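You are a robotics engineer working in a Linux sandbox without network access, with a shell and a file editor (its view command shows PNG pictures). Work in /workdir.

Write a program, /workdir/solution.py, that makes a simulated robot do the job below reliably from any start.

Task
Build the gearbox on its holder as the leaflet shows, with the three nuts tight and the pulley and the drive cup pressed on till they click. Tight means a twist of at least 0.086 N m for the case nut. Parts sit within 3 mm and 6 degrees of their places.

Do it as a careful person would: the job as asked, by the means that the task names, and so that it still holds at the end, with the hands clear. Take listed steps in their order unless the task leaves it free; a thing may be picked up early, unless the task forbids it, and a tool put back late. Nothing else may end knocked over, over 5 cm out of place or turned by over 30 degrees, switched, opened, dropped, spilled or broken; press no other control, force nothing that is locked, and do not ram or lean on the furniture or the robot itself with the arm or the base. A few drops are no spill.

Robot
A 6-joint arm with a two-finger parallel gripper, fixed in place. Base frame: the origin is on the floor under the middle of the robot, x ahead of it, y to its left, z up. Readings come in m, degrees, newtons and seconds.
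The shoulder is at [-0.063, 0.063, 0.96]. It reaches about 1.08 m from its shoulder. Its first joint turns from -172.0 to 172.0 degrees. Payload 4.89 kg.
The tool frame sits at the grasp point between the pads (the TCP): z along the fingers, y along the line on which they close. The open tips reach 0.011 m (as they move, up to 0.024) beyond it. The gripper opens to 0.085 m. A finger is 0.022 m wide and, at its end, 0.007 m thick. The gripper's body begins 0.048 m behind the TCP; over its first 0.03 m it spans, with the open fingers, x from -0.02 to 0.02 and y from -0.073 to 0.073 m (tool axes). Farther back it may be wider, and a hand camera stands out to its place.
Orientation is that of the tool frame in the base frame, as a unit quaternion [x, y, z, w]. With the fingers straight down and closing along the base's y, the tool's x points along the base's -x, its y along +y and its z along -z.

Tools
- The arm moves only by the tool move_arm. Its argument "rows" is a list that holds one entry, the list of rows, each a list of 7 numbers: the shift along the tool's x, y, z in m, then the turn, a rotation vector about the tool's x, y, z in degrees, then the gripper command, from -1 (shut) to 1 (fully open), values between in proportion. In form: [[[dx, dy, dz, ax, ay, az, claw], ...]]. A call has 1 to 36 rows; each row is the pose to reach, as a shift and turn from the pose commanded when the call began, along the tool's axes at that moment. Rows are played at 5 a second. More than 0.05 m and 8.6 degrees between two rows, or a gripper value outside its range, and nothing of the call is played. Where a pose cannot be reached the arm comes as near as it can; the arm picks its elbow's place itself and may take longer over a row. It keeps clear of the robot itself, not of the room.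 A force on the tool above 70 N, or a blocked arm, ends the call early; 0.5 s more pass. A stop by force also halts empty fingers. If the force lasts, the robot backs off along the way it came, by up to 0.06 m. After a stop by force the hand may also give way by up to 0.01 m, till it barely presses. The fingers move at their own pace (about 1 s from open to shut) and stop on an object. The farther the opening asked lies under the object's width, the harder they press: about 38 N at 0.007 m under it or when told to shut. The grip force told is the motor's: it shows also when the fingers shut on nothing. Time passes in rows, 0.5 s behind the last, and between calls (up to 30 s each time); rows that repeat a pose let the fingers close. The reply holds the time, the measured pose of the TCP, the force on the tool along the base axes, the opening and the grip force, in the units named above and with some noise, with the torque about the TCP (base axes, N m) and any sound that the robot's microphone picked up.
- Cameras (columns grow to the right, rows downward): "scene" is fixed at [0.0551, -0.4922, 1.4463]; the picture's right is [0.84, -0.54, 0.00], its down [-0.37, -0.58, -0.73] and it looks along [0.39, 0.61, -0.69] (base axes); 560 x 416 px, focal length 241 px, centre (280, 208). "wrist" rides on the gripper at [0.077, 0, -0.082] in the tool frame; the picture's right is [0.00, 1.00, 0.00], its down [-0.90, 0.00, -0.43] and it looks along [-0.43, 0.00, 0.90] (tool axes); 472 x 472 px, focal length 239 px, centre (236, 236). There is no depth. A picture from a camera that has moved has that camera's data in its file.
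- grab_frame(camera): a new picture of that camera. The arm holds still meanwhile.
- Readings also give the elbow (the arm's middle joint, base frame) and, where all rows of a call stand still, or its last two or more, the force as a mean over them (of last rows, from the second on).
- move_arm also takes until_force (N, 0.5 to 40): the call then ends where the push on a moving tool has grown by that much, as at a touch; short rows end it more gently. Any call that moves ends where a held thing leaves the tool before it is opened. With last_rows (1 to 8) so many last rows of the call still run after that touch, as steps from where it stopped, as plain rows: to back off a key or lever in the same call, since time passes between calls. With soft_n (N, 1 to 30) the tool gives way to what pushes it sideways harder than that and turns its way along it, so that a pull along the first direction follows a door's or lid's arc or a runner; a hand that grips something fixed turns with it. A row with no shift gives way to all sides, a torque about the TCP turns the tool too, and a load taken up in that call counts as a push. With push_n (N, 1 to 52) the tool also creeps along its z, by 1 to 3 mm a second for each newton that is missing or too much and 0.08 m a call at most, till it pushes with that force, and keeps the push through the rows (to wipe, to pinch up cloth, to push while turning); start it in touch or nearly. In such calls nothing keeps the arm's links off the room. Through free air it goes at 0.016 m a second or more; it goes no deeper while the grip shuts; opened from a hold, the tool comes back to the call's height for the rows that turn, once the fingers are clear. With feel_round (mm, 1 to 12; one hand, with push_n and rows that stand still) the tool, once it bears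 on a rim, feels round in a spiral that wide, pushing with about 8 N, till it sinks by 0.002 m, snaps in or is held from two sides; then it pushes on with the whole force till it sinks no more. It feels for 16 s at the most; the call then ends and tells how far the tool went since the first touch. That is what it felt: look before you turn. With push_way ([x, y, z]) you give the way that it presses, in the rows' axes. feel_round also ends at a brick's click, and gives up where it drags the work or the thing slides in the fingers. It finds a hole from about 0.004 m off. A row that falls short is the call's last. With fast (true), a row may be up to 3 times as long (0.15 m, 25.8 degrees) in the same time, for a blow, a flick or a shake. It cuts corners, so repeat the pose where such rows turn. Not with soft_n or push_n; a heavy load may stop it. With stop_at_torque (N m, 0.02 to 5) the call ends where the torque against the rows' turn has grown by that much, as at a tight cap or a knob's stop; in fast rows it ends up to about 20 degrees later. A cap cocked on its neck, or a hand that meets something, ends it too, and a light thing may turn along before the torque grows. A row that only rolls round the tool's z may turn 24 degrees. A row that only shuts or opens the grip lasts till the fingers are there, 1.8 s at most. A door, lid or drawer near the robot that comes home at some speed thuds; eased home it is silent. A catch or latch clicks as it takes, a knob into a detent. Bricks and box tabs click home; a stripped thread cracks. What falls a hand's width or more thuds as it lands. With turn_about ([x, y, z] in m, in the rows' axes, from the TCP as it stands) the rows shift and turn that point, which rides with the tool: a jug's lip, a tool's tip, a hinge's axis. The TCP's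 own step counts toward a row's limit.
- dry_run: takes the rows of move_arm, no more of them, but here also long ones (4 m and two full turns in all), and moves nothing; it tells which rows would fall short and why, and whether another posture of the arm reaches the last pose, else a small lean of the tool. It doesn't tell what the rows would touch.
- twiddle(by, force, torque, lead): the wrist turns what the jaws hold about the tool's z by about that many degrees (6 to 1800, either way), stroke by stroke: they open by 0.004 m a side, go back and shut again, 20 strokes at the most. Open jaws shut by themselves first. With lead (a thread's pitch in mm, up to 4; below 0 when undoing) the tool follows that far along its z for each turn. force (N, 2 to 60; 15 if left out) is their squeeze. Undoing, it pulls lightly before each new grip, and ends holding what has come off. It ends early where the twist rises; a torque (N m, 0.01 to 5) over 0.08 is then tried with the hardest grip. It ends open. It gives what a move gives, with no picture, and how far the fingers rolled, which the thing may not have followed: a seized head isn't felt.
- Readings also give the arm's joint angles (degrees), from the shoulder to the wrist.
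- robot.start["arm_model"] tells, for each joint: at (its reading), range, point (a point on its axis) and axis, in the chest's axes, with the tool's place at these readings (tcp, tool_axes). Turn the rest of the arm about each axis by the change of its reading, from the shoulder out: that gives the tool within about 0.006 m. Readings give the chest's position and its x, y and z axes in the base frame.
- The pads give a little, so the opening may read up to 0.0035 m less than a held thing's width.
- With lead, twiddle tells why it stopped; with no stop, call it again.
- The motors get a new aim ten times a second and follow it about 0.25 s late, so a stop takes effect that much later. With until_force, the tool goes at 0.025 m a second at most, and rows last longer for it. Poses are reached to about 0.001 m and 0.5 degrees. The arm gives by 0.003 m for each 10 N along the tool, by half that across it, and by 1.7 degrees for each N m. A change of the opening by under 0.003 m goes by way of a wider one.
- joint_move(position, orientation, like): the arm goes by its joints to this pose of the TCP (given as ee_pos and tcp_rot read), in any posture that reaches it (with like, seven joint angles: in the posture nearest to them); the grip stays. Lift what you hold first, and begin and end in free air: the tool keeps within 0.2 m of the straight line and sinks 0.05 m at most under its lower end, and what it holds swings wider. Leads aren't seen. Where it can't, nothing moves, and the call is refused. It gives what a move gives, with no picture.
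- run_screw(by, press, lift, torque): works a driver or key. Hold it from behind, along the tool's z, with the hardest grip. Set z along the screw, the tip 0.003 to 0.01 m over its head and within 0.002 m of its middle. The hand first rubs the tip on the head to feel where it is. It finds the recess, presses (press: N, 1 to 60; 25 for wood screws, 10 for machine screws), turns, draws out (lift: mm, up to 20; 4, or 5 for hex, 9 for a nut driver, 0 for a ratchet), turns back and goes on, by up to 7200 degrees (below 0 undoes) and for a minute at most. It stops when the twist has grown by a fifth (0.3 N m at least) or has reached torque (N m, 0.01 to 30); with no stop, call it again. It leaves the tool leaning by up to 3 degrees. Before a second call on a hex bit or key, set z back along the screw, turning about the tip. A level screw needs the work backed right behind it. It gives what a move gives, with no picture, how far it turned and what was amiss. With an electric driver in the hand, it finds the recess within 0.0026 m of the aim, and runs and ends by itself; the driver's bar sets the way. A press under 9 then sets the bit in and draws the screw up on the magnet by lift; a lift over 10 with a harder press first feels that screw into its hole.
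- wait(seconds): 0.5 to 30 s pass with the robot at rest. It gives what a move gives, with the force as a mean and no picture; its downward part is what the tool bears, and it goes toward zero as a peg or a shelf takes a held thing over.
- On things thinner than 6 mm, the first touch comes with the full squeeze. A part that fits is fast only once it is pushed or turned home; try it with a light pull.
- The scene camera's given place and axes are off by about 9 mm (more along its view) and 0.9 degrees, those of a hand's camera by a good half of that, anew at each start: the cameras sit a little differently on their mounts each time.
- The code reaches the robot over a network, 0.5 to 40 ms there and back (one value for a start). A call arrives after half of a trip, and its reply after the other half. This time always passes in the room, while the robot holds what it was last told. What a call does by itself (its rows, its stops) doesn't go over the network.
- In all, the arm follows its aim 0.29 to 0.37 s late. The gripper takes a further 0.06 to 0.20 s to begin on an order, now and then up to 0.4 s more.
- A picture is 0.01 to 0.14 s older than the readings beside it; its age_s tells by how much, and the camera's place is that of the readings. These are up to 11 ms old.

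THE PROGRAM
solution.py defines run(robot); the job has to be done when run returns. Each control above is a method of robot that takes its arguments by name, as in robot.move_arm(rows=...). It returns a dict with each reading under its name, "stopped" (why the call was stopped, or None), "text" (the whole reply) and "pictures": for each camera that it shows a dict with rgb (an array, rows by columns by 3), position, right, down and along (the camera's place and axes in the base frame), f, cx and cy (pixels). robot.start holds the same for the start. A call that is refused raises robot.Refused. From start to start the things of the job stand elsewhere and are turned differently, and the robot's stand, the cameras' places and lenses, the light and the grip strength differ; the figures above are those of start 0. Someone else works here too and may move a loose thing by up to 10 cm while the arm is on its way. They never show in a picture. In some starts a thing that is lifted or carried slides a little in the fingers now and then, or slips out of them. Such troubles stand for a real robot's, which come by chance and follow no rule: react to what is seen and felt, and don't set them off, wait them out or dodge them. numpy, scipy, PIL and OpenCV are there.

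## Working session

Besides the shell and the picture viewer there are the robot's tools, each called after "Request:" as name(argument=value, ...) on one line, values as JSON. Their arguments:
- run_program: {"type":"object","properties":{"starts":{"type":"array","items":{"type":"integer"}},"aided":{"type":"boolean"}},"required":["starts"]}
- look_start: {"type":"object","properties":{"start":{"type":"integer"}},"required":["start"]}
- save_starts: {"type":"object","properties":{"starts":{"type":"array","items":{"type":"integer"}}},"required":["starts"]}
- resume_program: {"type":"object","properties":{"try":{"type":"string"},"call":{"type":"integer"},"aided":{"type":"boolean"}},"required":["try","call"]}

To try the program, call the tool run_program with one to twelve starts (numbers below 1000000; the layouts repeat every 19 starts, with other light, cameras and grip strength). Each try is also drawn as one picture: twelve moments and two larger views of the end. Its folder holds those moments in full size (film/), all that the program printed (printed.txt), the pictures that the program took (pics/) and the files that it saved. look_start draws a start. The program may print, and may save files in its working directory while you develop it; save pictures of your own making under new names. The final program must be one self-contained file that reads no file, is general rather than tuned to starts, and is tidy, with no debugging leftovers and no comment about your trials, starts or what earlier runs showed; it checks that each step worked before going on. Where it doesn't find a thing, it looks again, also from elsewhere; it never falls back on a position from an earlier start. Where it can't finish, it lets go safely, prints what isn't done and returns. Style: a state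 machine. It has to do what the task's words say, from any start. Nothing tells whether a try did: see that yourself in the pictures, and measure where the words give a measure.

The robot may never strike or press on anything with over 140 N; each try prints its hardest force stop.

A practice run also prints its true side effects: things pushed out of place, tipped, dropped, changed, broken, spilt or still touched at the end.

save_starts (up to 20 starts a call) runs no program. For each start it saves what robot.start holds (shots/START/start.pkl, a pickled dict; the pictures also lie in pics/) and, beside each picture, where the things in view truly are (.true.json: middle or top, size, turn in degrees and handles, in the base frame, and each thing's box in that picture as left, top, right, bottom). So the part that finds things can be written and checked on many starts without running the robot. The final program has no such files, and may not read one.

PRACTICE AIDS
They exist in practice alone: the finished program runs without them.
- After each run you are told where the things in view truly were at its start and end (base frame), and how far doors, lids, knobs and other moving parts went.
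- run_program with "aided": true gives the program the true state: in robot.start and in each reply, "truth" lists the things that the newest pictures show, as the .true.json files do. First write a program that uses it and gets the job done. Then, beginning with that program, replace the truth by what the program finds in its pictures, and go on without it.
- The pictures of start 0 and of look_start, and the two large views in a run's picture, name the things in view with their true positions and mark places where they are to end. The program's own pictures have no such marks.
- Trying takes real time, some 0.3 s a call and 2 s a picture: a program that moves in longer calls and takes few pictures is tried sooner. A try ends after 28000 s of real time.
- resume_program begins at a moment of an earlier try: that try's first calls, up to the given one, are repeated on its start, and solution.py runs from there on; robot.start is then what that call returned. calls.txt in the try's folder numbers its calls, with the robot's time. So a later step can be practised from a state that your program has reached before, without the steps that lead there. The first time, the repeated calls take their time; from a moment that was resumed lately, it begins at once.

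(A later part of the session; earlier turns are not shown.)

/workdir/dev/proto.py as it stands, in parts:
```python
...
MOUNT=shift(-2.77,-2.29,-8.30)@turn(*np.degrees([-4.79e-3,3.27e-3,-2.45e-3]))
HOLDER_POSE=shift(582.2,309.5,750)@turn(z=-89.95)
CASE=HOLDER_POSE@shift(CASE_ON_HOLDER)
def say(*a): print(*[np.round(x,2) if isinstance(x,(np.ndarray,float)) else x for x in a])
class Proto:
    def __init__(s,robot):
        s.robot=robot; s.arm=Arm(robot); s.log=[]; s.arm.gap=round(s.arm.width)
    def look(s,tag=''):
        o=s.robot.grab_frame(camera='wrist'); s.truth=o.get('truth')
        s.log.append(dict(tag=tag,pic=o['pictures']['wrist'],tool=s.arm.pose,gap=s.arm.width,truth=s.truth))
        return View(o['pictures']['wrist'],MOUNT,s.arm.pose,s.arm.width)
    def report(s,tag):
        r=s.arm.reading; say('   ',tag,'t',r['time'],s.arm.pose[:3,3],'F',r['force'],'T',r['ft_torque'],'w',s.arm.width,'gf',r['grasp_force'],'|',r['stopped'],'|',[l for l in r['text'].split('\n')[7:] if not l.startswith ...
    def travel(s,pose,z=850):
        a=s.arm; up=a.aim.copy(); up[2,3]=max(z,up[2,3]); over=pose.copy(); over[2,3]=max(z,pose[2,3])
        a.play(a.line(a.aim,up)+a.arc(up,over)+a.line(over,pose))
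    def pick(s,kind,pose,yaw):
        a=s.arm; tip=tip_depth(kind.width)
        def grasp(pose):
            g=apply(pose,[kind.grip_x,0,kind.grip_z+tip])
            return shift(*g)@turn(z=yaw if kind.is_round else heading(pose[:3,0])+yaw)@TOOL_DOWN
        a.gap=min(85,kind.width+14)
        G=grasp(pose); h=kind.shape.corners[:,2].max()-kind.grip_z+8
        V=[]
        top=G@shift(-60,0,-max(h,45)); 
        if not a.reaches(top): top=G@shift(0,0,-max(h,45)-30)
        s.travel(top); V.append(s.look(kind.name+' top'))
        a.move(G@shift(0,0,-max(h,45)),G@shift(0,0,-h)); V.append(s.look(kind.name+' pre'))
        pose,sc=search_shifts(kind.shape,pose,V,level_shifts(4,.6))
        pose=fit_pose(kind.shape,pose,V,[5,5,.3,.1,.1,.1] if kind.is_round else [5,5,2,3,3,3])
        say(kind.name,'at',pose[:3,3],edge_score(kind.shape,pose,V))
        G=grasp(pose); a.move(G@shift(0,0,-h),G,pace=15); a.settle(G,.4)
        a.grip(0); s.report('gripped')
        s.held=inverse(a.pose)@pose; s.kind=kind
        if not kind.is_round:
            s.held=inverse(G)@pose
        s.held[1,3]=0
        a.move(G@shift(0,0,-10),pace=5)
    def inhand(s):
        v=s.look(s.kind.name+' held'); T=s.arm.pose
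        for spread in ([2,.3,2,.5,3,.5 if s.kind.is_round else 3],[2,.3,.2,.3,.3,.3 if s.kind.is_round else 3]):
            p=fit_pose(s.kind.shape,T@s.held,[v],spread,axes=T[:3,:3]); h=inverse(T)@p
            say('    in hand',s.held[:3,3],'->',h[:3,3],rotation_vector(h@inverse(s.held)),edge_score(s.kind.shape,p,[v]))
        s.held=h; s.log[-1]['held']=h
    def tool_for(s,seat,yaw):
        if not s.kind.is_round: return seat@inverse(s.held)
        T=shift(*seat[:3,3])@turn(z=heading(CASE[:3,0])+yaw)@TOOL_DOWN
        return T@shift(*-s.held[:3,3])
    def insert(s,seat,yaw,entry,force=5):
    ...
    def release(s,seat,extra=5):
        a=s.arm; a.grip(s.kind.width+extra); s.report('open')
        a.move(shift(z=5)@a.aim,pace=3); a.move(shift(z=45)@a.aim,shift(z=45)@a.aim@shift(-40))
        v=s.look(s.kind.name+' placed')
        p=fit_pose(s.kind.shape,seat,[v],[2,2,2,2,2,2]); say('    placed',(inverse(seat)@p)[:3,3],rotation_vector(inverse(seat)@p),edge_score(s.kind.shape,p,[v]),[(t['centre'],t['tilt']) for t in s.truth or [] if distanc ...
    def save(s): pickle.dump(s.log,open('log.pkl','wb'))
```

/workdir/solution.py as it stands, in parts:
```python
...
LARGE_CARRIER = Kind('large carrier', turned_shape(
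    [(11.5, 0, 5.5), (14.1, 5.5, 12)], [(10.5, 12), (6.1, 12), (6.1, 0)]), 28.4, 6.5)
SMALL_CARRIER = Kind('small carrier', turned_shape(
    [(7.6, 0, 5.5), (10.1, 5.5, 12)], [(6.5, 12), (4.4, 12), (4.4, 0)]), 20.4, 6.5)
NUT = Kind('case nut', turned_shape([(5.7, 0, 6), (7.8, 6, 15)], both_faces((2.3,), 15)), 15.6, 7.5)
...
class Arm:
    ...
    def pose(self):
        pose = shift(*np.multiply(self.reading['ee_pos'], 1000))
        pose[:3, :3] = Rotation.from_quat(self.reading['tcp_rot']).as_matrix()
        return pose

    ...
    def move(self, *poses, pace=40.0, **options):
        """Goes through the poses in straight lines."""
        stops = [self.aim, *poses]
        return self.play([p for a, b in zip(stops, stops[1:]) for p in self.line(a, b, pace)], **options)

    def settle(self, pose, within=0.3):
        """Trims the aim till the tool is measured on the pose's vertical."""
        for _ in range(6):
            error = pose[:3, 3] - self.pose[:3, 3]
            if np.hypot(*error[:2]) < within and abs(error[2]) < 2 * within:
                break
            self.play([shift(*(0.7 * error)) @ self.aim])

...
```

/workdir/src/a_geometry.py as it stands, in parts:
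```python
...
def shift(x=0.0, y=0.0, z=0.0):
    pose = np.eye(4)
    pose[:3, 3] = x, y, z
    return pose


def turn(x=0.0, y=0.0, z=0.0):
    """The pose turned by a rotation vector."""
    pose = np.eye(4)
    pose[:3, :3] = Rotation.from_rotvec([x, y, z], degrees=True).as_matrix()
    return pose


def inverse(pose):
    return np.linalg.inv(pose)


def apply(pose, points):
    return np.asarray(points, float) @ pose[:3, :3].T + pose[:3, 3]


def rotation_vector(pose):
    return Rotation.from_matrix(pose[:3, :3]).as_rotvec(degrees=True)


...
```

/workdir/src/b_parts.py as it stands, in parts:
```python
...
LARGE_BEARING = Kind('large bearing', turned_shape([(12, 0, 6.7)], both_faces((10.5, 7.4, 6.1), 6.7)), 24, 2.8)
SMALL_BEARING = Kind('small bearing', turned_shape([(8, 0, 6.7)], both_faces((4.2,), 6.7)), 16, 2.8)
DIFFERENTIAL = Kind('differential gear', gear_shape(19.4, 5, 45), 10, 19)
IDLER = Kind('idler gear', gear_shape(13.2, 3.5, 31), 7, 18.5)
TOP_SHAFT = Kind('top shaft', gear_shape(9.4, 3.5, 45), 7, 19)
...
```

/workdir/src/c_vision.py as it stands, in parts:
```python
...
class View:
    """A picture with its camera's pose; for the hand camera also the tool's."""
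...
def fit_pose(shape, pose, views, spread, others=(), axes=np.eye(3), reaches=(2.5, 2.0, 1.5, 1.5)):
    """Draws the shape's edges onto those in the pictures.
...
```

View /workdir/start0/pics/000_scene.png

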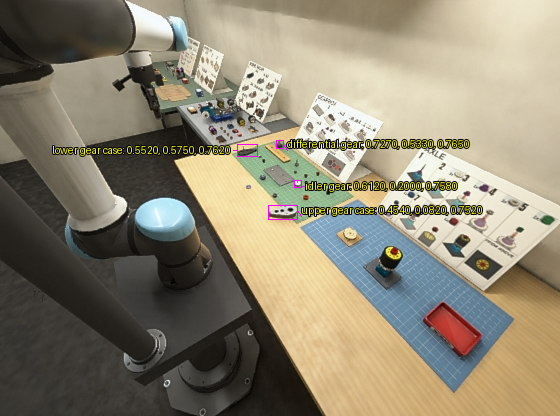

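```bash
cd /workdir && ls runs/007_start0 runs/007_start0/pics | head -80; tail -8 runs/007_start0/calls.txt; cat runs/007_start0/printed.txt | head -80; ls pics shots/0 shots/0/pics; cat dev/mont.py dev/t_fit.py dev/cal0.py
```

```text
runs/007_start0:
calls.txt
film
film.png
log.pkl
pics
printed.txt
solution.py

runs/007_start0/pics:
000_scene.json
000_scene.png
000_wrist.json
000_wrist.png
002_wrist.json
002_wrist.png
005_wrist.json
005_wrist.png
011_wrist.json
011_wrist.png
025_wrist.json
025_wrist.png
028_wrist.json
028_wrist.png
030_wrist.json
030_wrist.png
043_wrist.json
043_wrist.png
058_wrist.json
058_wrist.png
061_wrist.json
061_wrist.png
063_wrist.json
063_wrist.png
069_wrist.json
069_wrist.png
084_wrist.json
084_wrist.png
087_wrist.json
087_wrist.png
089_wrist.json
089_wrist.png
100_wrist.json
100_wrist.png
113_wrist.json
113_wrist.png
116_wrist.json
116_wrist.png
118_wrist.json
118_wrist.png
124_wrist.json
124_wrist.png
137_wrist.json
137_wrist.png
140_wrist.json
140_wrist.png
142_wrist.json
142_wrist.png
154_wrist.json
154_wrist.png
167_wrist.json
167_wrist.png
170_wrist.json
170_wrist.png
172_wrist.json
172_wrist.png
180_wrist.json
180_wrist.png
193_wrist.json
193_wrist.png
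195_wrist.json
195_wrist.png
197_wrist.json
197_wrist.png
203_wrist.json
203_wrist.png
216_wrist.json
216_wrist.png
181 224.6 s move_arm
182 225.4 s move_arm
183 226.2 s move_arm
184 233.3 s move_arm
185 234.5 s move_arm
186 235.5 s move_arm
187 236.7 s move_arm
188 236.7 s grab_frame
lower case at [518.73 579.23 742.51] 0.53
    gripped t 9.3 [536.8 576.3 765.4] F [0.4, 0.1, 2.3] T [-0.04, 0.06, -0.01] w 53.5 gf 37.3 | None | ['grasp_force: 37.3']
    in hand [18.26  0.   22.15] -> [17.8  -0.46 22.32] [ 0.8   0.71 -0.11] 0.54
    in hand [18.26  0.   22.15] -> [17.78 -0.4  22.17] [ 0.45  0.3  -0.13] 0.53
    error [-0.49  0.31 10.3 ]
    down t 23.0 [583.5 318.2 773.9] F [0.2, 0.4, 1.1] T [0.07, -0.01, -0.02] w 53.5 gf 37.3 | stopped in row 10: the force on the tool changed by as much as was asked; the commanded pose now lies on the row's line, as far along as the tool got | []
    error [0.61 0.41 1.6 ]
    open t 24.2 [583.1 317.8 773.7] F [-0.3, 0.7, 0.7] T [0.0, -0.02, 0.04] w 58.4 gf 0.1 | None | ['grasp_force: 0.1']
    placed [ 0.38  0.23 -0.13] [-0.55  0.51 -0.04] 0.61 [([0.583, 0.304, 0.77], 0)]
large bearing at [418.62 306.57 739.72] 0.64
    gripped t 39.4 [418.5 307.3 765.8] F [0.0, 0.0, 0.2] T [0.01, 0.0, -0.01] w 24.0 gf 37.7 | None | ['grasp_force: 37.7']
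    in hand [ 0.06  0.   26.08] -> [-1.02 -0.5  25.51] [-0.07 -0.53 -0.  ] 0.73
    in hand [ 0.06  0.   26.08] -> [-1.34 -0.49 26.05] [-0.03 -0.03  0.  ] 0.73
    error [0.14 0.26 5.15]
    down t 52.9 [582.5 336.5 783.9] F [0.9, 0.1, -0.2] T [0.01, -0.02, 0.02] w 24.0 gf 37.3 | stopped in row 5: the force on the tool changed by as much as was asked; the commanded pose now lies on the row's line, as far along as the tool got | []
    error [-0.16 -0.24  1.85]
    feel t 59.9 [583.2 337.4 783.8] F [0.1, -0.7, 1.3] T [0.03, 0.01, -0.01] w 24.0 gf 37.8 | stopped in row 3: it sank and bears again, or is held from two sides; the commanded pose is now the measured one | ['grasp_force: 37.8', 'the tool went since the first touch: [0.0008, 0.0011, 0.0002]']
    error [0.54 0.66 1.75]
    open t 61.1 [583.2 337.4 783.8] F [0.3, -0.4, -0.9] T [-0.01, -0.01, -0.02] w 29.0 gf 0.1 | None | ['grasp_force: 0.1']
    placed [0.02 0.22 0.21] [-0.01 -0.86  0.01] 0.69 [([0.583, 0.336, 0.759], 0)]
small bearing at [586.05 497.63 742.03] 0.67
    gripped t 71.4 [585.7 497.4 769.2] F [-0.3, 0.3, 0.1] T [0.04, -0.01, 0.0] w 16.1 gf 37.4 | None | ['grasp_force: 37.4']
    in hand [-0.41  0.   27.17] -> [-0.96  0.03 27.12] [-0.03  1.    0.  ] 0.48
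    in hand [-0.41  0.   27.17] -> [-1.14  0.04 27.17] [-0.01  0.01  0.  ] 0.47
    error [0.44 0.36 4.83]
    down t 84.6 [582.8 304.1 785.7] F [-0.2, 0.7, -0.5] T [0.03, -0.01, -0.01] w 16.1 gf 37.8 | stopped in row 5: the force on the tool changed by as much as was asked; the commanded pose now lies on the row's line, as far along as the tool got | []
    error [0.64 0.56 2.53]
    feel t 90.8 [583.  303.2 784.3] F [0.2, 1.6, 0.2] T [0.02, -0.01, 0.0] w 16.1 gf 37.9 | stopped in row 3: it sank and bears again, or is held from two sides; the commanded pose is now the measured one | ['grasp_force: 37.9', 'the tool went since the first touch: [0.0, -0.001, 0.0002]']
    error [ 0.84 -0.34  1.13]
    open t 92.1 [582.9 303.2 784.3] F [0.5, -0.1, 0.4] T [0.02, -0.03, -0.02] w 21.7 gf 0.1 | None | ['grasp_force: 0.1']
    placed [ 0.54  0.23 -0.47] [ 0.01 -0.86 -0.  ] 0.62 [([0.583, 0.304, 0.77], 0), ([0.583, 0.303, 0.759], 0)]
small bearing at [663.98 288.38 742.08] 0.7
    gripped t 105.5 [664.2 288.6 768.9] F [0.3, 0.0, 0.4] T [-0.01, 0.0, -0.03] w 15.7 gf 37.7 | None | ['grasp_force: 37.7']
    in hand [ 0.32  0.   26.82] -> [-0.54 -0.22 26.26] [-0.05 -0.52 -0.  ] 0.53
    in hand [ 0.32  0.   26.82] -> [-0.89 -0.21 26.81] [-0.02 -0.01  0.  ] 0.53
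    error [-0.04  0.71  4.79]
    down t 118.8 [582.6 280.4 784.3] F [0.8, -0.3, 0.3] T [0.01, -0.01, -0.02] w 15.7 gf 37.8 | stopped in row 5: the force on the tool changed by as much as was asked; the commanded pose now lies on the row's line, as far along as the tool got | []
    error [0.16 0.11 1.49]
    open t 120.0 [582.6 280.4 784.3] F [0.8, 0.6, 0.0] T [0.02, -0.01, 0.02] w 21.7 gf 0.1 | None | ['grasp_force: 0.1']
    placed [-0.05 -0.44  0.43] [ 0.64 -0.22  0.02] 0.63 [([0.583, 0.28, 0.759], 0)]
idler gear at [610.23 199.46 742.09] 0.51
    gripped t 130.5 [610.3 199.2 784.1] F [0.1, -0.8, -0.4] T [-0.03, -0.02, -0.01] w 7.5 gf 38.0 | None | ['grasp_force: 38.0']
    in hand [-0.27  0.   42.01] -> [-0.72 -0.24 41.63] [-0.2   1.11 -0.  ] 0.42
    in hand [-0.27  0.   42.01] -> [-1.46 -0.21 42.  ] [-0.06  0.02 -0.  ] 0.44
    error [ 0.29 -0.46  8.  ]
    down t 144.4 [582.7 303.7 798.7] F [1.1, 1.2, -0.7] T [0.02, 0.01, -0.02] w 7.5 gf 38.0 | stopped in row 9: the force on the tool changed by as much as was asked; the commanded pose now lies on the row's line, as far along as the tool got | []
    error [ 0.29 -0.16  0.4 ]
    open t 145.6 [582.7 303.7 798.7] F [-1.0, -0.1, 0.4] T [0.0, 0.03, -0.02] w 12.2 gf 0.0 | None | ['grasp_force: 0.0']
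    placed [-1.02 -0.46  1.44] [-0.85  0.95  0.06] 0.63 [([0.583, 0.304, 0.77], 0), ([0.583, 0.302, 0.772], 0)]
top shaft at [699.63 328.89 742.03] 0.47
    gripped t 161.3 [699.7 329.5 785.3] F [0.6, -0.1, -0.5] T [-0.03, 0.02, 0.04] w 7.5 gf 38.2 | None | ['grasp_force: 38.2']
    in hand [ 0.14  0.   43.28] -> [-1.090e+00 -1.000e-02  4.267e+01] [-0.04 -0.45  0.  ] 0.25
    in hand [ 0.14  0.   43.28] -> [-1.350e+00 -1.000e-02  4.327e+01] [-0.01 -0.   -0.  ] 0.24
    error [ 0.46 -0.15  8.23]
    down t 175.2 [582.7 280.4 799.8] F [-0.4, 0.0, 0.8] T [-0.01, -0.07, 0.01] w 7.5 gf 37.3 | stopped in row 9: the force on the tool changed by as much as was asked; the commanded pose now lies on the row's line, as far along as the tool got | []
    error [ 0.46 -0.35  0.23]
    open t 176.4 [582.7 280.4 799.7] F [0.2, -0.8, -0.1] T [0.01, 0.03, 0.02] w 12.3 gf 0.2 | None | ['grasp_force: 0.2']
    placed [0.52 0.56 0.42] [ 0.68  1.12 -0.11] 0.3 [([0.583, 0.279, 0.779], 0)]
differential gear at [726.19 531.95 742.3 ] 0.45
    gripped t 189.2 [725.9 531.8 785.5] F [-0.7, -0.7, 0.5] T [-0.02, 0.01, -0.02] w 11.3 gf 38.1 | None | ['grasp_force: 38.1']
    in hand [-0.22  0.   43.2 ] -> [-1.2  -0.35 42.37] [ 0.09 -0.79 -0.01] 0.35
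    in hand [-0.22  0.   43.2 ] -> [-1.39 -0.31 43.18] [ 0.05  0.   -0.  ] 0.35
    error [ 0.32 -0.09  7.72]
    down t 203.0 [583.4 337.2 799.9] F [0.3, -1.4, -0.5] T [0.01, -0.01, 0.03] w 11.3 gf 38.2 | stopped in row 8: the force on the tool changed by as much as was asked; the commanded pose now lies on the row's line, as far along as the tool got | []
    error [0.92 0.41 0.42]
    open t 204.2 [583.4 337.2 799.9] F [0.3, 1.1, 0.6] T [-0.01, 0.0, -0.02] w 15.2 gf 0.0 | None | ['grasp_force: 0.0']
    placed [ 0.64  0.24 -0.89] [ 0.08 -0.84 -0.02] 0.28 [([0.583, 0.336, 0.779], 0)]
upper case at [483.56  68.68 742.79] 0.68
    gripped t 214.6 [465.5  75.7 767.5] F [0.1, -0.6, -0.3] T [-0.03, -0.01, -0.01] w 53.6 gf 37.1 | None | ['grasp_force: 37.1']
    in hand [-19.16   0.    25.51] -> [-17.92   1.27  24.3 ] [ 0.24  1.09 -0.53] 0.53
    in hand [-19.16   0.    25.51] -> [-19.12   1.31  25.19] [ 0.24 -0.18 -0.74] 0.49
    error [ 0.05 -0.9  44.64]
    down t 233.3 [582.9 317.3 786. ] F [-0.9, 0.5, -0.1] T [0.02, 0.02, 0.0] w 53.6 gf 37.1 | stopped in row 33: the force on the tool changed by as much as was asked; the commanded pose now lies on the row's line, as far along as the tool got | []
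    error [0.05 0.   1.04]
    open t 234.5 [582.9 317.4 786. ] F [0.0, -1.6, -0.9] T [0.01, 0.0, -0.02] w 58.8 gf 0.1 | None | ['grasp_force: 0.1']
    placed [-0.58  0.43  1.  ] [ 0.75  1.31 -0.55] 0.59 [([0.583, 0.304, 0.77], 0), ([0.583, 0.304, 0.771], 0), ([0.583, 0.303, 0.772], 0)]
pics:

shots/0:
pics
start.pkl

shots/0/pics:
000_scene.json
000_scene.png
000_scene.true.json
000_wrist.json
000_wrist.png
000_wrist.true.json
import pickle,sys,numpy as np,cv2
from PIL import Image
def montage(ims,out,cols=2,scale=2,rot=True,labels=None):
    ims=[cv2.resize(np.ascontiguousarray(i[::-1,::-1] if rot else i),None,fx=scale,fy=scale,interpolation=cv2.INTER_CUBIC) for i in ims]
    h=max(i.shape[0] for i in ims);w=max(i.shape[1] for i in ims)
    rows=(len(ims)+cols-1)//cols
    M=np.zeros((h*rows,w*cols,3),np.uint8)
    for k,i in enumerate(ims):
        if i.ndim==2: i=np.dstack([i]*3)
        i=i.copy()
        if labels: cv2.putText(i,str(labels[k]),(4,16),cv2.FONT_HERSHEY_SIMPLEX,0.5,(255,255,0),1)
        M[h*(k//cols):h*(k//cols)+i.shape[0],w*(k%cols):w*(k%cols)+i.shape[1]]=i
    Image.fromarray(M).save(out)
import sys,pickle,time;sys.path.insert(0,'dev')
exec(''.join(open('src/'+f).read() for f in ['a_geometry.py','b_parts.py','c_vision.py','e_arm.py']))
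from mont import montage
d=np.load('dev/d1.npy'); mount=shift(*(d[:3]*1000))@turn(*np.degrees(d[3:]))
L=pickle.load(open('runs/005_start0/log.pkl','rb')); L4=pickle.load(open('runs/004_start0/log.pkl','rb'))
def mk(l):
    T=shift(*np.multiply(l['ee'],1000)); T[:3,:3]=Rotation.from_quat(l['q']).as_matrix(); return View(l['pic'],mount,T,85)
def draw(view,shape,pose,others=(),size=260):
    pts,_=view.visible_edges(shape,pose,others); c=view.project(apply(pose,shape.middle)); h=shape.radius*1.15*view.focal/((apply(pose,shape.middle)-view.eye)@view.camera[:3,2])
    k=size/(2*h); M=np.array([[k,0,size/2-k*c[0]],[0,k,size/2-k*c[1]]])
    im=cv2.warpAffine(view.rgb,M,(size,size),flags=cv2.INTER_CUBIC).clip(0,255); im=(255*(im/255)**.7).astype(np.uint8)
    for q in (view.project(pts)*k+M[:,2] if len(pts) else []): cv2.circle(im,(int(round(q[0])),int(round(q[1]))),1,(0,255,255),-1)
    return im
if __name__=='__main__':
  ims=[]
  for tag,kind,p,yaw in [('lower',LOWER_CASE,(519,579,742),-7),('upper',UPPER_CASE,(483,69,742),157),('diff',DIFFERENTIAL,(727,533,742),0),('sb',SMALL_BEARING,(587,498,742),0),('nut',NUT,(580,447,742),0),('top',TOP_SHAFT,(701,329,742),0),('lcar',LARGE_CARRIER,(504,327,742),0),('lb',LARGE_BEARING,(419,307,740),0),('scar',SMALL_CARRIER,(485,188,742),0),('idler',IDLER,(612,200,742),0),('pulley',PULLEY,(592,109,742),0),('cup',DRIVE_CUP,(695,84,742),0)]:
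    for LL in (L4,L):
        if LL is L and tag in('nut','upper'): continue
        V=[mk(l) for l in LL if l['tag']==tag][:2]; t=time.time()
        pose,s=search_shifts(kind.shape,shift(*p)@shift(1,-2)@turn(z=yaw),V,level_shifts(6,.6))
        pose=fit_pose(kind.shape,pose,V,[5,5,2,3,3,3] if not kind.is_round else [5,5,2,.1,.1,.1])
        print(tag,np.round(pose[:3,3],2),np.round(pose[:3,2],3),round(s,2),round(edge_score(kind.shape,pose,V),2),round(time.time()-t,2))
        if LL is L4: ims+=[draw(v,kind.shape,pose) for v in V]
  montage(ims,'/tmp/a.png',6,1)
  class R: start=pickle.load(open('shots/0/start.pkl','rb'))
  a=Arm(R); print(a.base,a.hand_length,a.sideways,a.wrist_link,a.full_reach,a.describe(a.pose), np.abs(a.compose(*a.describe(a.pose))-a.pose).max())
import sys;sys.path.insert(0,'dev')
from mont import *
from scipy.optimize import least_squares
from scipy.spatial.transform import Rotation as Rot
from scipy.ndimage import map_coordinates, gaussian_filter
def cam(p,d):
    R=np.stack([p['right'],p['down'],p['along']],1); U,_,V=np.linalg.svd(R); R=U@V
    return R@Rot.from_rotvec(d[3:6]).as_matrix(), p['position']+R@d[:3]
def proj(p,d,X):
    R,t=cam(p,d); Y=(np.asarray(X)-t)@R
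    xy=Y[...,:2]/Y[...,2:]
    k=d[6] if len(d)>6 else 0; fs=d[7] if len(d)>7 else 0
    xy=xy*(1+k*(xy**2).sum(-1,keepdims=True))
    return xy*p['f']*(1+fs)+[p['cx']-0.5,p['cy']-0.5]
def ortho(p,d,c,z,w,h,res=0.00025,yaw=0):
    # picture: columns along -y, rows along -x
    a,b=np.meshgrid(np.arange(-w/2,w/2,res),np.arange(-h/2,h/2,res))
    cs,sn=np.cos(np.radians(yaw)),np.sin(np.radians(yaw))
    X=np.stack([c[0]+a*cs+b*sn,c[1]+a*sn-b*cs,np.full(a.shape,z)],-1)
    uv=proj(p,d,X).astype(np.float32)
    return cv2.remap(p['rgb'],uv[...,0],uv[...,1],cv2.INTER_CUBIC)
if __name__=='__main__':
    L=pickle.load(open('runs/005_start0/log.pkl','rb'))
    C=[l['pic'] for l in L if l['tag']=='cal']
    # holder model: x(3)=cx,cy,yaw ; L,W,ztop
    def hold(x):
        s=np.linspace(-.46,.46,30); o=np.ones(30)*.5
        P=np.concatenate([np.c_[s,o],np.c_[s,-o],np.c_[o,s],np.c_[-o,s]])*x[3:5]
        N=np.concatenate([np.c_[0*s,2*o],np.c_[0*s,-2*o],np.c_[2*o,0*s],np.c_[-2*o,0*s]])
        R=np.array([[np.cos(x[2]),-np.sin(x[2])],[np.sin(x[2]),np.cos(x[2])]])
        return np.c_[P@R.T+x[:2],np.full(120,x[5])],np.c_[N@R.T,np.zeros(120)]
    def grid(g):
        # g: x0,y0,yaw,z,pitch
        i,j=np.meshgrid(np.arange(-6,7),np.arange(-10,11)); i=i.ravel();j=j.ravel()
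        P=np.r_[np.c_[i,j+.5],np.c_[i+.5,j]]*g[4]; N=np.r_[np.tile([1,0],(len(i),1)),np.tile([0,1],(len(i),1))]
        R=np.array([[np.cos(g[2]),-np.sin(g[2])],[np.sin(g[2]),np.cos(g[2])]])
        return np.c_[P@R.T+g[:2],np.full(len(P),g[3])],np.c_[N@R.T,np.zeros(len(P))]
    x=np.array([0.585,0.31,-np.pi/2,0.145,0.085,0.75]); d=np.zeros(8)
    def green(im):
        im=im.astype(float)+5; return np.log(im[...,1]/im[...,0])
    G=[gaussian_filter(green(p['rgb']),0.7) for p in C]
    for rng in [22,14,8,4,3,2]:
        obs=[]
        X,N=hold(x)
        for p,g in zip(C,G):
            uv=proj(p,d,X); T=np.cross(N,[0,0,1]); t=proj(p,d,X+T*1e-4)-uv; n=np.c_[t[:,1],-t[:,0]]; n/=np.linalg.norm(n,axis=1)[:,None]
            n*=np.sign(((proj(p,d,X+N*1e-4)-uv)*n).sum(1))[:,None]
            s=np.arange(-rng,rng+.01,.25); S=uv[:,None]+s[None,:,None]*n[:,None]
            v=map_coordinates(g,[S[...,1],S[...,0]],order=1); gr=np.gradient(v,axis=1)
            k=gr.argmax(1); ok=(gr.max(1)>0.012)&(uv[:,1]<290)&(uv.min(1)>5)&(uv[:,0]<467)
            face=((cam(p,d)[1]-X)*N).sum(1)>0
            obs.append((p,ok,uv+s[k][:,None]*n,n,face))
        def res(v):
            X,N=hold(v[:6]); r=[]
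            for p,ok,m,n,face in obs:
                Y=X.copy(); Y[face,2]=0.742
                r.append(((proj(p,np.r_[v[6:],0,0],Y)-m)*n).sum(1)[ok])
            return np.concatenate(r)
        o=least_squares(res,np.r_[x,d[:6]],loss='cauchy',f_scale=max(rng/6,.4),x_scale=1e-3)
        x=o.x[:6]; d[:6]=o.x[6:]; print(rng,np.round(x,4),np.round(d*1000,2),np.median(abs(o.fun)),len(o.fun))
    # grid
    W=[gaussian_filter(p['rgb'][...,0].astype(float),.7) for p in C]; W=[w-gaussian_filter(w,3) for w in W]
    best=[]
    def gscore(g):
        X,N=grid(g); return sum(map_coordinates(w,proj(p,d,X)[:,::-1].T,order=1).clip(0,10).sum() for p,w in zip(C[:9],W))
    g=np.array([0.58,0.3,0,0.742,0.02])
    for k in (0,1):
        sc=[]
        for o in np.arange(0,0.02,0.0004):
            h=g.copy();h[k]+=o; sc.append((gscore(h),h[k]))
        g[k]=max(sc)[1]
    g[:2]=x[:2]
    for it,rng in enumerate([3,2,1.5,1.5]):
        obs=[];X,N=grid(g)
        for p,w,gg in zip(C,W,G):
            uv=proj(p,d,X); T=np.cross(N,[0,0,1]); t=proj(p,d,X+T*1e-4)-uv; n=np.c_[t[:,1],-t[:,0]]; n/=np.linalg.norm(n,axis=1)[:,None]
            s=np.arange(-rng,rng+.01,.05); S=uv[:,None]+s[None,:,None]*n[:,None]
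            v=map_coordinates(w,[S[...,1],S[...,0]],order=3); k=v.argmax(1)
            ok=(v.max(1)>4)&(k>0)&(k<len(s)-1)&(uv.min(1)>5)&(uv.max(1)<467)&(map_coordinates(gg,uv[:,::-1].T,order=1)>0.08)&(((X-cam(p,d)[1])@cam(p,d)[0][:,2])>0.02)
            obs.append((p,ok,uv+s[k][:,None]*n,n))
        def res(v):
            X,N=grid(v[:5]); dd=v[5:].copy()
            if it<3: dd[6:]=0
            return np.concatenate([((proj(p,dd,X)-m)*n).sum(1)[ok] for p,ok,m,n in obs])
        o=least_squares(res,np.r_[g,d],loss='cauchy',f_scale=.3,x_scale=1e-3)
        g=o.x[:5]; d=o.x[5:]; print(rng,np.round(g,5),np.round(d*1000,2),np.median(abs(o.fun)),len(o.fun))
        if it==2: np.save('dev/d0.npy',d[:6])
```

```bash
cd /workdir && cat runs/007_start0/pics/028_wrist.json; echo; cat > dev/t_bias.py <<'E'
import sys,pickle,time;sys.path.insert(0,'dev')
exec(''.join(open('src/'+f).read() for f in ['a_geometry.py','b_parts.py','c_vision.py','e_arm.py']))
from mont import montage
MOUNT=shift(-2.77,-2.29,-8.30)@turn(*np.degrees([-4.79e-3,3.27e-3,-2.45e-3]))
L=pickle.load(open('runs/007_start0/log.pkl','rb'))
print(L[0]['pic'].keys())
P=[(LARGE_BEARING,(418.6,306.4,740)),(SMALL_BEARING,(586,497.8,742)),(SMALL_BEARING,(664,288.4,742)),(IDLER,(610.2,199.4,742)),(TOP_SHAFT,(699.6,329,742)),(DIFFERENTIAL,(726.2,532,742))]
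for k,(kind,p) in enumerate(P):
    for l in L[4+4*k:6+4*k]:
        v=View(l['pic'],MOUNT,l['tool'],l['gap'])
        q=fit_pose(kind.shape,shift(*p),[v],[5,5,.05,.1,.1,.1]); q2=fit_pose(kind.shape,shift(*p),[v],[5,5,5,.1,.1,.1])
        print(l['tag'],l['pic'].get('age_s'),np.round(l['tool'][:3,3],1),np.round(q[:3,3],2),np.round(q2[:3,3],2), np.round(apply(inverse(l['tool']),v.nominal[:3,3]),2))
    l=L[6+4*k]; v=View(l['pic'],MOUNT,l['tool'],l['gap']); print(l['tag'],np.round(apply(inverse(l['tool']),v.nominal[:3,3]),2))
E
python dev/t_bias.py
```

```text
{"position": [0.4014, 0.3005, 0.8914], "right": [-0.3395, 0.9406, -0.0024], "down": [0.8501, 0.3079, 0.4272], "along": [0.4026, 0.143, -0.9041], "f": 238.7, "cx": 236.0, "cy": 236.0, "age_s": 0.044}
dict_keys(['position', 'right', 'down', 'along', 'f', 'cx', 'cy', 'age_s', 'rgb'])
large bearing top 0.044 [474.2 326.7 810.6] [418.64 306.61 740.  ] [418.65 306.61 739.93] [ 77.59  -0.27 -80.59]
large bearing pre 0.051 [417.8 306.5 777.8] [418.25 306.34 740.  ] [418.17 306.3  740.12] [ 77.87  -0.16 -80.29]
large bearing held [ 76.43  -0.71 -80.48]
small bearing top 0.05 [642.6 518.4 814.6] [586.05 497.58 742.  ] [586.08 497.6  741.73] [ 77.64  -0.34 -80.77]
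small bearing pre 0.025 [585.  497.9 781.1] [586.08 497.72 742.  ] [586.1  497.73 741.97] [ 77.87  -0.3  -80.3 ]
small bearing held [ 75.91  -0.98 -80.6 ]
small bearing top 0.045 [721.7 309.9 813.5] [663.95 288.41 742.  ] [663.92 288.39 742.27] [ 77.75  -0.27 -80.49]
small bearing pre 0.042 [664.6 289.6 782. ] [664.12 288.37 742.  ] [663.9  288.29 742.33] [ 77.7   -0.76 -80.1 ]
small bearing held [ 76.59  -0.75 -80.51]
idler gear top 0.026 [667.3 219.3 829. ] [610.08 199.55 742.  ] [609.5  198.35 752.44] [ 78.05  -0.67 -80.54]
idler gear pre 0.024 [611.7 198.2 804.7] [610.41 199.05 742.  ] [609.06 198.32 744.61] [ 77.76  -0.4  -80.37]
idler gear held [ 76.64  -1.2  -80.27]
top shaft top 0.021 [756.7 348.8 829.8] [699.67 328.84 742.  ] [698.91 328.39 748.79] [ 77.93  -0.09 -80.31]
top shaft pre 0.052 [700.3 328.2 818.5] [699.62 328.94 742.  ] [699.48 328.89 742.29] [ 77.74  -0.18 -80.47]
top shaft held [ 76.13  -0.7  -80.64]
differential gear top 0.036 [782.8 551.4 833.1] [726.09 531.8  742.  ] [725.93 531.81 742.92] [ 77.61  -0.46 -80.43]
differential gear pre 0.033 [726.9 531.8 818.7] [726.51 532.76 742.  ] [725.67 532.19 744.05] [ 78.19  -0.4  -80.58]
differential gear held [ 76.29  -0.5  -80.31]
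```

```bash
cd /workdir && cat > dev/t_bias2.py <<'E'
import sys,pickle,time;sys.path.insert(0,'dev')
exec(''.join(open('src/'+f).read() for f in ['a_geometry.py','b_parts.py','c_vision.py','e_arm.py']))
np.set_printoptions(suppress=True,precision=2,linewidth=200)
L=pickle.load(open('runs/007_start0/log.pkl','rb'))
for l in L:
    v=View(l['pic']); T=l['tool']; rel=inverse(T)@v.nominal
    print(l['tag'][:20].ljust(20),T[:3,3],v.nominal[:3,3]-apply(T,[77,0,-82]),rotation_vector(rel))
for s in range(19):
    S=pickle.load(open(f'shots/{s}/start.pkl','rb'))
    T=shift(*np.multiply(S['ee_pos'],1000)); T[:3,:3]=Rotation.from_quat(S['tcp_rot']).as_matrix()
    v=View(S['pictures']['wrist']); rel=inverse(T)@v.nominal
    print(s,T[:3,3],rel[:3,3],rotation_vector(rel),v.focal,S['tcp_rot'],np.array(S['arm_model']['tcp'])*1000+np.array(S['chest position'])*1000-T[:3,3])
E
python dev/t_bias2.py
```

```text
lower case top       [597.6 570.1 811.9] [-0.67 -0.85 -1.29] [-19.99 -19.94  88.31]
lower case pre       [537.2 577.4 811.5] [-0.55 -0.4  -1.59] [-20.05 -19.98  88.41]
lower case held      [582.7 316.5 793. ] [-0.83 -0.65 -1.36] [-19.96 -19.91  88.28]
lower case placed    [583.  278.2 824.2] [-0.62 -0.85 -1.87] [-19.98 -19.99  88.36]
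large bearing top    [474.2 326.7 810.6] [-0.46 -0.46 -1.4 ] [-20.01 -19.89  88.36]
large bearing pre    [417.8 306.5 777.8] [-0.76 -0.46 -1.7 ] [-20.02 -19.95  88.41]
large bearing held   [581.6 335.2 796.4] [-0.71 -0.57 -1.52] [-19.99 -20.02  88.35]
large bearing placed [584.5 297.4 834.6] [-0.47 -0.91 -1.72] [-19.97 -20.02  88.46]
small bearing top    [642.6 518.4 814.6] [-0.48 -0.54 -1.23] [-20.06 -19.94  88.33]
small bearing pre    [585.  497.9 781.1] [-0.71 -0.58 -1.7 ] [-20.05 -19.98  88.33]
small bearing held   [582.8 303.9 797.9] [-0.98 -1.1  -1.4 ] [-19.93 -19.95  88.39]
small bearing placed [582.7 262.4 834.2] [-0.78 -0.69 -1.49] [-19.92 -19.93  88.35]
small bearing top    [721.7 309.9 813.5] [-0.61 -0.51 -1.5 ] [-20.12 -19.98  88.35]
small bearing pre    [664.6 289.6 782. ] [-0.39 -0.96 -1.9 ] [-20.1  -19.95  88.4 ]
small bearing held   [582.3 278.2 799.6] [-0.75 -0.41 -1.49] [-20.01 -19.91  88.3 ]
small bearing placed [583.  240.1 833.3] [-0.86 -0.68 -1.61] [-19.92 -20.03  88.36]
idler gear top       [667.3 219.3 829. ] [-0.76 -1.   -1.45] [-20.15 -19.91  88.34]
idler gear pre       [611.7 198.2 804.7] [-0.59 -0.63 -1.63] [-20.08 -20.04  88.36]
idler gear held      [581.7 301.7 816.1] [-1.2  -0.35 -1.73] [-20.03 -19.95  88.28]
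idler gear placed    [583.2 263.8 848.7] [-0.27 -0.83 -1.63] [-19.96 -19.97  88.42]
top shaft top        [756.7 348.8 829.8] [-0.85 -0.42 -1.68] [-19.99 -20.    88.46]
top shaft pre        [700.3 328.2 818.5] [-0.64 -0.43 -1.53] [-20.01 -19.94  88.39]
top shaft held       [581.8 279.1 817.4] [-0.7  -0.88 -1.35] [-19.9  -19.93  88.34]
top shaft placed     [581.1 240.2 849.9] [-0.65 -0.85 -1.67] [-19.92 -19.95  88.29]
differential gear to [782.8 551.4 833.1] [-0.41 -0.63 -1.57] [-20.03 -19.89  88.43]
differential gear pr [726.9 531.8 818.7] [-0.98 -0.79 -1.42] [-20.11 -19.98  88.4 ]
differential gear he [583.  335.6 817.3] [-0.5  -0.72 -1.69] [-19.92 -20.    88.36]
differential gear pl [582.1 297.1 849.3] [-0.5  -0.78 -1.31] [-19.86 -19.94  88.37]
upper case top       [520.4  52.5 812.5] [-0.6  -0.65 -1.68] [-20.02 -19.92  88.42]
upper case pre       [465.   77.  790.6] [-0.5  -0.82 -1.36] [-20.03 -19.9   88.32]
upper case held      [581.  317.1 839.3] [-0.82 -0.45 -1.65] [-20.06 -19.99  88.34]
upper case placed    [583.3 358.2 835.4] [-0.74 -0.5  -1.56] [-20.06 -19.96  88.29]
0 [ 165.2  498.1 1066.7] [ 77.5  -0.5 -80.6] [-20.03 -19.95  88.37] 238.7 [0.0, 1.0, 0.0, 0.0] [ 0.2 -0.1  0.2]
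1 [ 429.5  446.3 1017.9] [ 77.8  -0.4 -80.6] [-19.96 -20.02  88.39] 238.7 [0.0, 1.0, 0.0, 0.0] [-0.1 -0.1  0. ]
2 [ 366.3 -459.2  986.3] [ 76.5   0.7 -80.2] [-20.09 -20.    88.3 ] 238.7 [0.0, 1.0, 0.0, 0.0] [-0.1 -0.5  0. ]
3 [ 532.7  174.3 1065.2] [ 76.6  -0.8 -80.6] [-20.03 -20.07  88.3 ] 238.7 [0.0, 1.0, 0.0, 0.0] [ 0.  -0.1 -0.2]
4 [ 271.9  567.5 1084.1] [ 76.6   1.1 -80.6] [-19.99 -19.94  88.42] 238.7 [0.0, 1.0, 0.0, 0.0] [ 0.1  0.1 -0.1]
5 [ 541.    28.1 1045.6] [ 77.3  -0.8 -80.6] [-20.   -19.97  88.25] 238.7 [0.0, 1.0, 0.0, 0.0] [ 0.  -0.3  0.2]
6 [ 285.1  415.7 1067.8] [ 77.2  -0.8 -80.6] [-20.05 -19.97  88.38] 238.7 [0.0, 1.0, 0.0, 0.0] [-0.1  0.  -0.1]
7 [ 411.2 -445.8 1059.2] [ 76.8  -1.3 -80.4] [-20.01 -20.04  88.42] 238.7 [0.0, 1.0, 0.0, 0.0] [ 0.  -0.2  0.1]
8 [ 492.   -91.9 1077.5] [ 76.    0.5 -80.6] [-19.85 -20.07  88.32] 238.7 [0.0, 1.0, 0.0, 0.0] [-0.3 -0.1  0.3]
9 [ 278.7  484.1 1084.9] [ 76.9  -0.8 -80.6] [-20.   -19.97  88.4 ] 238.7 [0.0, 1.0, 0.0, 0.0] [-0.1  0.4 -0.1]
10 [ 553.5   87.5 1077.4] [ 76.8    0.55 -80.5 ] [-19.99 -20.13  88.44] 238.7 [-0.001, 1.0, 0.0, 0.0] [ 0.  -0.4 -0.1]
11 [-104.8 -768.8 1028. ] [ 76.2   0.7 -80.3] [-20.03 -19.97  88.43] 238.7 [0.0, 1.0, 0.0, 0.0] [ 0.2  0.2 -0.4]
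12 [ 425.4  395.  1063.5] [ 77.1   1.  -80.4] [-20.07 -19.97  88.24] 238.7 [0.0, 1.0, 0.0, 0.0] [0.  0.2 0. ]
13 [ 147.3  421.1 1043.6] [ 77.2  -0.9 -80.7] [-20.04 -20.01  88.29] 238.7 [0.0, 1.0, 0.0, 0.0] [-0.3  0.  -0. ]
14 [ 434.7 -239.3 1078.2] [ 77.8   0.5 -80.4] [-20.07 -19.93  88.39] 238.7 [0.0, 1.0, 0.0, 0.0] [ 0.2 -0.1 -0.2]
15 [524.6 197.1 993. ] [ 76.9   0.2 -79. ] [-20.03 -19.97  88.44] 238.7 [0.0, 1.0, 0.0, 0.0] [-0.1  0.   0.1]
16 [ 325.7  298.5 1023.7] [ 77.5   0.3 -80.6] [-20.07 -20.06  88.42] 238.7 [0.0, 1.0, 0.0, 0.0] [ 0.2  0.2 -0.1]
17 [ 644.2   -9.  1040.6] [ 76.1  -0.7 -80.5] [-19.99 -20.03  88.35] 238.7 [0.0, 1.0, 0.0, 0.0] [ 0.1 -0.4  0.1]
18 [ 543.4  269.5 1012.2] [ 77.3   1.  -80.4] [-20.05 -20.04  88.32] 238.7 [0.0, 1.0, 0.0, 0.0] [-0.2  0.2 -0.1]
```

```bash
cd /workdir && python - <<'E'
import json,pickle,collections,numpy as np
L=pickle.load(open('runs/007_start0/log.pkl','rb'))
for t in L[-1]['truth']: print(t)
D=collections.defaultdict(list)
for s in range(19):
    for t in json.load(open(f'shots/{s}/pics/000_scene.true.json'))+json.load(open(f'shots/{s}/pics/000_wrist.true.json')) if isinstance(json.load(open(f'shots/{s}/pics/000_scene.true.json')),list) else []:
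        D[t['name']].append((tuple(t['size']),t['centre'][2]))
for k,v in D.items(): print(k,collections.Counter(v).most_common(4))
E
head -c 600 shots/0/pics/000_scene.true.json
```

```text
{'name': 'lower gear case', 'centre': [0.583, 0.304, 0.77], 'size': [0.112, 0.054, 0.041], 'yaw': -90.0, 'tilt': 0, 'foot_top_z': [0.75, 0.791]}
{'name': 'upper gear case', 'centre': [0.583, 0.304, 0.771], 'size': [0.112, 0.054, 0.022], 'yaw': -91.0, 'tilt': 0, 'foot_top_z': [0.76, 0.782]}
{'name': 'differential gear', 'centre': [0.583, 0.336, 0.779], 'size': [0.038, 0.038, 0.045], 'yaw': -11.0, 'tilt': 0, 'foot_top_z': [0.756, 0.802]}
{'name': 'large bearing carrier', 'centre': [0.504, 0.327, 0.748], 'size': [0.029, 0.029, 0.012], 'yaw': -11.0, 'tilt': 0, 'foot_top_z': [0.742, 0.754]}
{'name': 'idler gear', 'centre': [0.583, 0.303, 0.772], 'size': [0.026, 0.026, 0.031], 'yaw': 153.0, 'tilt': 0, 'foot_top_z': [0.756, 0.788]}
{'name': 'top shaft', 'centre': [0.582, 0.28, 0.779], 'size': [0.018, 0.018, 0.045], 'yaw': -40.0, 'tilt': 0, 'foot_top_z': [0.756, 0.802]}
{'name': 'case nut', 'centre': [0.685, 0.232, 0.75], 'size': [0.016, 0.016, 0.015], 'yaw': 16.0, 'tilt': 0, 'foot_top_z': [0.742, 0.757]}
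{'name': 'case nut', 'centre': [0.58, 0.447, 0.75], 'size': [0.016, 0.016, 0.015], 'yaw': 145.0, 'tilt': 0, 'foot_top_z': [0.742, 0.757]}
{'name': 'leaflet', 'centre': [0.896, 0.303, 0.873], 'size': [0.42, 0.193, 0.265], 'yaw': -90.0, 'tilt': 0, 'foot_top_z': [0.74, 1.005]}
{'name': 'pod plate', 'centre': [0.482, 0.77, 0.755], 'size': [0.072, 0.039, 0.003], 'yaw': -90.0, 'tilt': 0, 'foot_top_z': [0.754, 0.757]}
{"time_s": 0.0, "things": [{"name": "lower gear case", "centre": [0.552, 0.575, 0.762], "size": [0.112, 0.054, 0.041], "yaw": -7.0, "tilt": 0, "foot_top_z": [0.742, 0.783], "box": [237, 144, 257, 156]}, {"name": "upper gear case", "centre": [0.454, 0.082, 0.752], "size": [0.112, 0.054, 0.022], "yaw": 157.0, "tilt": 2, "foot_top_z": [0.74, 0.765], "box": [268, 205, 297, 219]}, {"name": "differential gear", "centre": [0.727, 0.533, 0.765], "size": [0.038, 0.038, 0.045], "yaw": 99.0, "tilt": 0, "foot_top_z": [0.742, 0.787], "box": [276, 140, 283, 148]}, {"name": "large bearing carrier", "centre":
```

```bash
cd /workdir && python - <<'E'
import pickle
S=pickle.load(open('shots/0/start.pkl','rb'))
open('dev/model0.py','w').write('MODEL0='+repr({k:S[k] for k in('arm_model','chest position')})+'\n')
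print(S['arm_model'])
s=open('dev/proto.py').read()
s=s.replace("HOLDER_POSE=shift(582.2,309.5,750)","HOLDER_POSE=shift(582.85,310.15,750)")
s=s.replace("s.robot=robot; s.arm","s.robot=robot; robot.start.update(MODEL0) if 'arm_model' not in robot.start else 0; s.arm")
s=s.replace("s.truth=o.get('truth')","s.truth=o.get('truth'); p=o['pictures']['wrist']; p['position']=np.add(p['position'],[.00065,.00065,0])")
s=s.replace("""        if not kind.is_round:
            s.held=inverse(G)@pose
""","")
open('dev/proto.py','w').write(s)
E
cat > dev/main2.py <<'E'
def run(robot):
    s=Proto(robot); a=s.arm
    try:
        for kind,p,u,e in [(LARGE_CARRIER,(503.6,327.1,742),0,26),(SMALL_CARRIER,(485,188.6,742),33,12),(SMALL_CARRIER,(585.6,32.6,742),56,26)]:
            s.pick(kind,shift(*p),20); seat=CASE@shift(u,0,26.5); s.insert(seat,0,e); s.release(seat)
        s.pick(NUT,shift(580,447.4,742),20); seat=CASE@shift(82,0,40)
        T=s.tool_for(seat,0); s.travel(shift(z=14)@T,880); s.inhand(); T=s.tool_for(seat,0)
        a.move(shift(z=2.5)@T,pace=6); a.settle(shift(z=2.5)@T); say('    error',a.pose[:3,3]-T[:3,3])
        a.move(shift(z=-9)@T,pace=1.5,until_force=4); s.report('down'); say('    error',a.pose[:3,3]-T[:3,3])
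        s.look('nut on')
        for by in (360,720,1800):
            r=robot.twiddle(by=by,force=15,torque=0.11,lead=0.7); a.reading=r; a.aim=a.pose; print(r['text'])
            s.look('twiddled'); print([t for t in s.truth if 'nut' in t['name']])
    finally:
        s.save()
E
cat src/a_*.py src/b_*.py src/c_*.py src/e_*.py dev/model0.py dev/proto.py dev/main2.py > solution.py
```

```text
{'at': [62.8, 0.9, 0.0, 100.29, 101.19, 90.0, 62.8], 'range': [[-170.0, 170.0], [-95.0, 112.0], [0.0, 0.0], [2.0, 164.0], [-66.0, 273.0], [-170.0, 170.0], [-175.0, 175.0]], 'point': [[0.06, 0.0, 0.0], [-0.0627, 0.0631, 0.0], [-0.0627, 0.0631, 0.0], [0.0568, 0.0091, 0.4249], [0.2326, 0.3511, 0.3489], [0.1196, 0.4092, 0.3489], [0.1653, 0.4981, 0.2489]], 'axis': [[0.0, 0.0, 1.0], [-0.8894, 0.4571, 0.0], [0.0, 0.0, 0.0], [-0.8894, 0.4571, 0.0], [0.8894, -0.4571, 0.0], [-0.4571, -0.8894, 0.0], [0.0, 0.0, -1.0]], 'slides': [False, False, False, False, False, False, False], 'tcp': [0.1653, 0.4981, 0.1068], 'tool_axes': [[-1.0, 0.0, 0.0], [0.0, 1.0, 0.0], [0.0, 0.0, -1.0]]}
```

Request:
resume_program(try="007_start0", call=188, aided=true)

```text
start 0: the program ran to its end; ended at 379 s after 90 calls; force stops 0; side effects: none; picture: runs/008_start0/film.png
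truly, at the start (base frame, m): lower gear case middle [0.552, 0.575, 0.762], turned -7.0 degrees; upper gear case middle [0.454, 0.082, 0.752], turned 157.0 degrees; differential gear middle [0.727, 0.533, 0.765], turned 99.0 degrees; large bearing carrier middle [0.504, 0.327, 0.748], turned -11.0 degrees; small ball bearing middle [0.587, 0.498, 0.745], turned -140.0 degrees; idler gear middle [0.612, 0.2, 0.758], turned -97.0 degrees; small bearing carrier middle [0.585, 0.032, 0.748], turned -143.0 degrees; small ball bearing middle [0.665, 0.289, 0.745], turned -96.0 degrees; top shaft middle [0.701, 0.329, 0.765], turned 70.0 degrees; small bearing carrier middle [0.485, 0.188, 0.748], turned -20.0 degrees; case nut middle [0.58, 0.447, 0.75], turned 145.0 degrees; case nut middle [0.745, 0.216, 0.75], turned 55.0 degrees; belt pulley middle [0.592, 0.109, 0.748], turned 20.0 degrees
truly, at the end (base frame, m): lower gear case middle [0.554, 0.316, 0.77], turned -61.0 degrees; upper gear case middle [0.554, 0.316, 0.771], turned -61.0 degrees; differential gear middle [0.539, 0.344, 0.779], turned 22.0 degrees; large bearing carrier middle [0.539, 0.344, 0.783], turned -99.0 degrees; idler gear middle [0.555, 0.316, 0.772], turned -179.0 degrees; small bearing carrier middle [0.566, 0.295, 0.783], turned 128.0 degrees; top shaft middle [0.566, 0.295, 0.779], turned -17.0 degrees; small bearing carrier middle [0.555, 0.315, 0.783], turned -94.0 degrees; case nut middle [0.685, 0.232, 0.75], turned 16.0 degrees; case nut middle [0.579, 0.273, 0.793], turned -176.0 degrees; case nut middle [0.745, 0.216, 0.75], turned 55.0 degrees; drive cup middle [0.695, 0.084, 0.755], turned 40.0 degrees; leaflet middle [0.896, 0.303, 0.873], turned -90.0 degrees; stripped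 gear middle [0.598, -0.145, 0.759], turned -90.0 degrees
asp_force: 30.9
joint angles: [12.9, 27.0, 0.0, 108.7, 135.6, 90.5, 90.7]
elbow: [0.2459, 0.0486, 1.342]
chest position: [0.0001, -0.0001, 0.9601]
chest axes: [[1.0, 0.0, 0.0], [0.0, 1.0, 0.0], [0.0, 0.0, 1.0]]
fingers rolled: 177.0
strokes: 2
stopped: the grip shut on nothing
[{'name': 'case nut', 'centre': [0.685, 0.232, 0.75], 'size': [0.016, 0.016, 0.015], 'yaw': 16.0, 'tilt': 0, 'foot_top_z': [0.742, 0.757]}, {'name': 'case nut', 'centre': [0.579, 0.273, 0.793], 'size': [0.016, 0.016, 0.015], 'yaw': -176.0, 'tilt': 0, 'foot_top_z': [0.786, 0.801]}, {'name': 'case nut', 'centre': [0.745, 0.216, 0.75], 'size': [0.016, 0.016, 0.015], 'yaw': 55.0, 'tilt': 0, 'foot_top_z': [0.742, 0.757]}]
time: 377.1
ee_pos: [0.5825, 0.2545, 0.8161]
tcp_rot: [0.628, 0.778, -0.004, 0.003]
force: [1.0, 0.2, -0.1]
mean force: [-0.09, 0.12, -0.06]
ft_torque: [0.0, -0.01, 0.02]
gripper_width: 0.0001
grasp_force: 30.5
joint angles: [12.9, 27.0, 0.0, 108.7, 135.6, 90.5, 90.7]
elbow: [0.2459, 0.0486, 1.342]
chest position: [0.0001, -0.0001, 0.9601]
chest axes: [[1.0, 0.0, 0.0], [0.0, 1.0, 0.0], [0.0, 0.0, 1.0]]
fingers rolled: 0.0
strokes: 0
stopped: the jaws are shut, and hold nothing
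[{'name': 'case nut', 'centre': [0.685, 0.232, 0.75], 'size': [0.016, 0.016, 0.015], 'yaw': 16.0, 'tilt': 0, 'foot_top_z': [0.742, 0.757]}, {'name': 'case nut', 'centre': [0.579, 0.273, 0.793], 'size': [0.016, 0.016, 0.015], 'yaw': -176.0, 'tilt': 0, 'foot_top_z': [0.786, 0.801]}, {'name': 'case nut', 'centre': [0.745, 0.216, 0.75], 'size': [0.016, 0.016, 0.015], 'yaw': 55.0, 'tilt': 0, 'foot_top_z': [0.742, 0.757]}]
time: 379.3
ee_pos: [0.5825, 0.2545, 0.816]
tcp_rot: [0.628, 0.778, -0.004, 0.003]
force: [0.7, 0.9, 0.1]
mean force: [0.01, 0.05, 0.1]
ft_torque: [0.01, 0.04, 0.02]
gripper_width: 0.0001
grasp_force: 30.3
joint angles: [12.9, 27.0, 0.0, 108.7, 135.6, 90.5, 90.7]
elbow: [0.2459, 0.0486, 1.342]
chest position: [0.0001, -0.0001, 0.9601]
chest axes: [[1.0, 0.0, 0.0], [0.0, 1.0, 0.0], [0.0, 0.0, 1.0]]
fingers rolled: 0.0
strokes: 0
stopped: the jaws are shut, and hold nothing
[{'name': 'case nut', 'centre': [0.685, 0.232, 0.75], 'size': [0.016, 0.016, 0.015], 'yaw': 16.0, 'tilt': 0, 'foot_top_z': [0.742, 0.757]}, {'name': 'case nut', 'centre': [0.579, 0.273, 0.793], 'size': [0.016, 0.016, 0.015], 'yaw': -176.0, 'tilt': 0, 'foot_top_z': [0.786, 0.801]}, {'name': 'case nut', 'centre': [0.745, 0.216, 0.75], 'size': [0.016, 0.016, 0.015], 'yaw': 55.0, 'tilt': 0, 'foot_top_z': [0.742, 0.757]}]
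```

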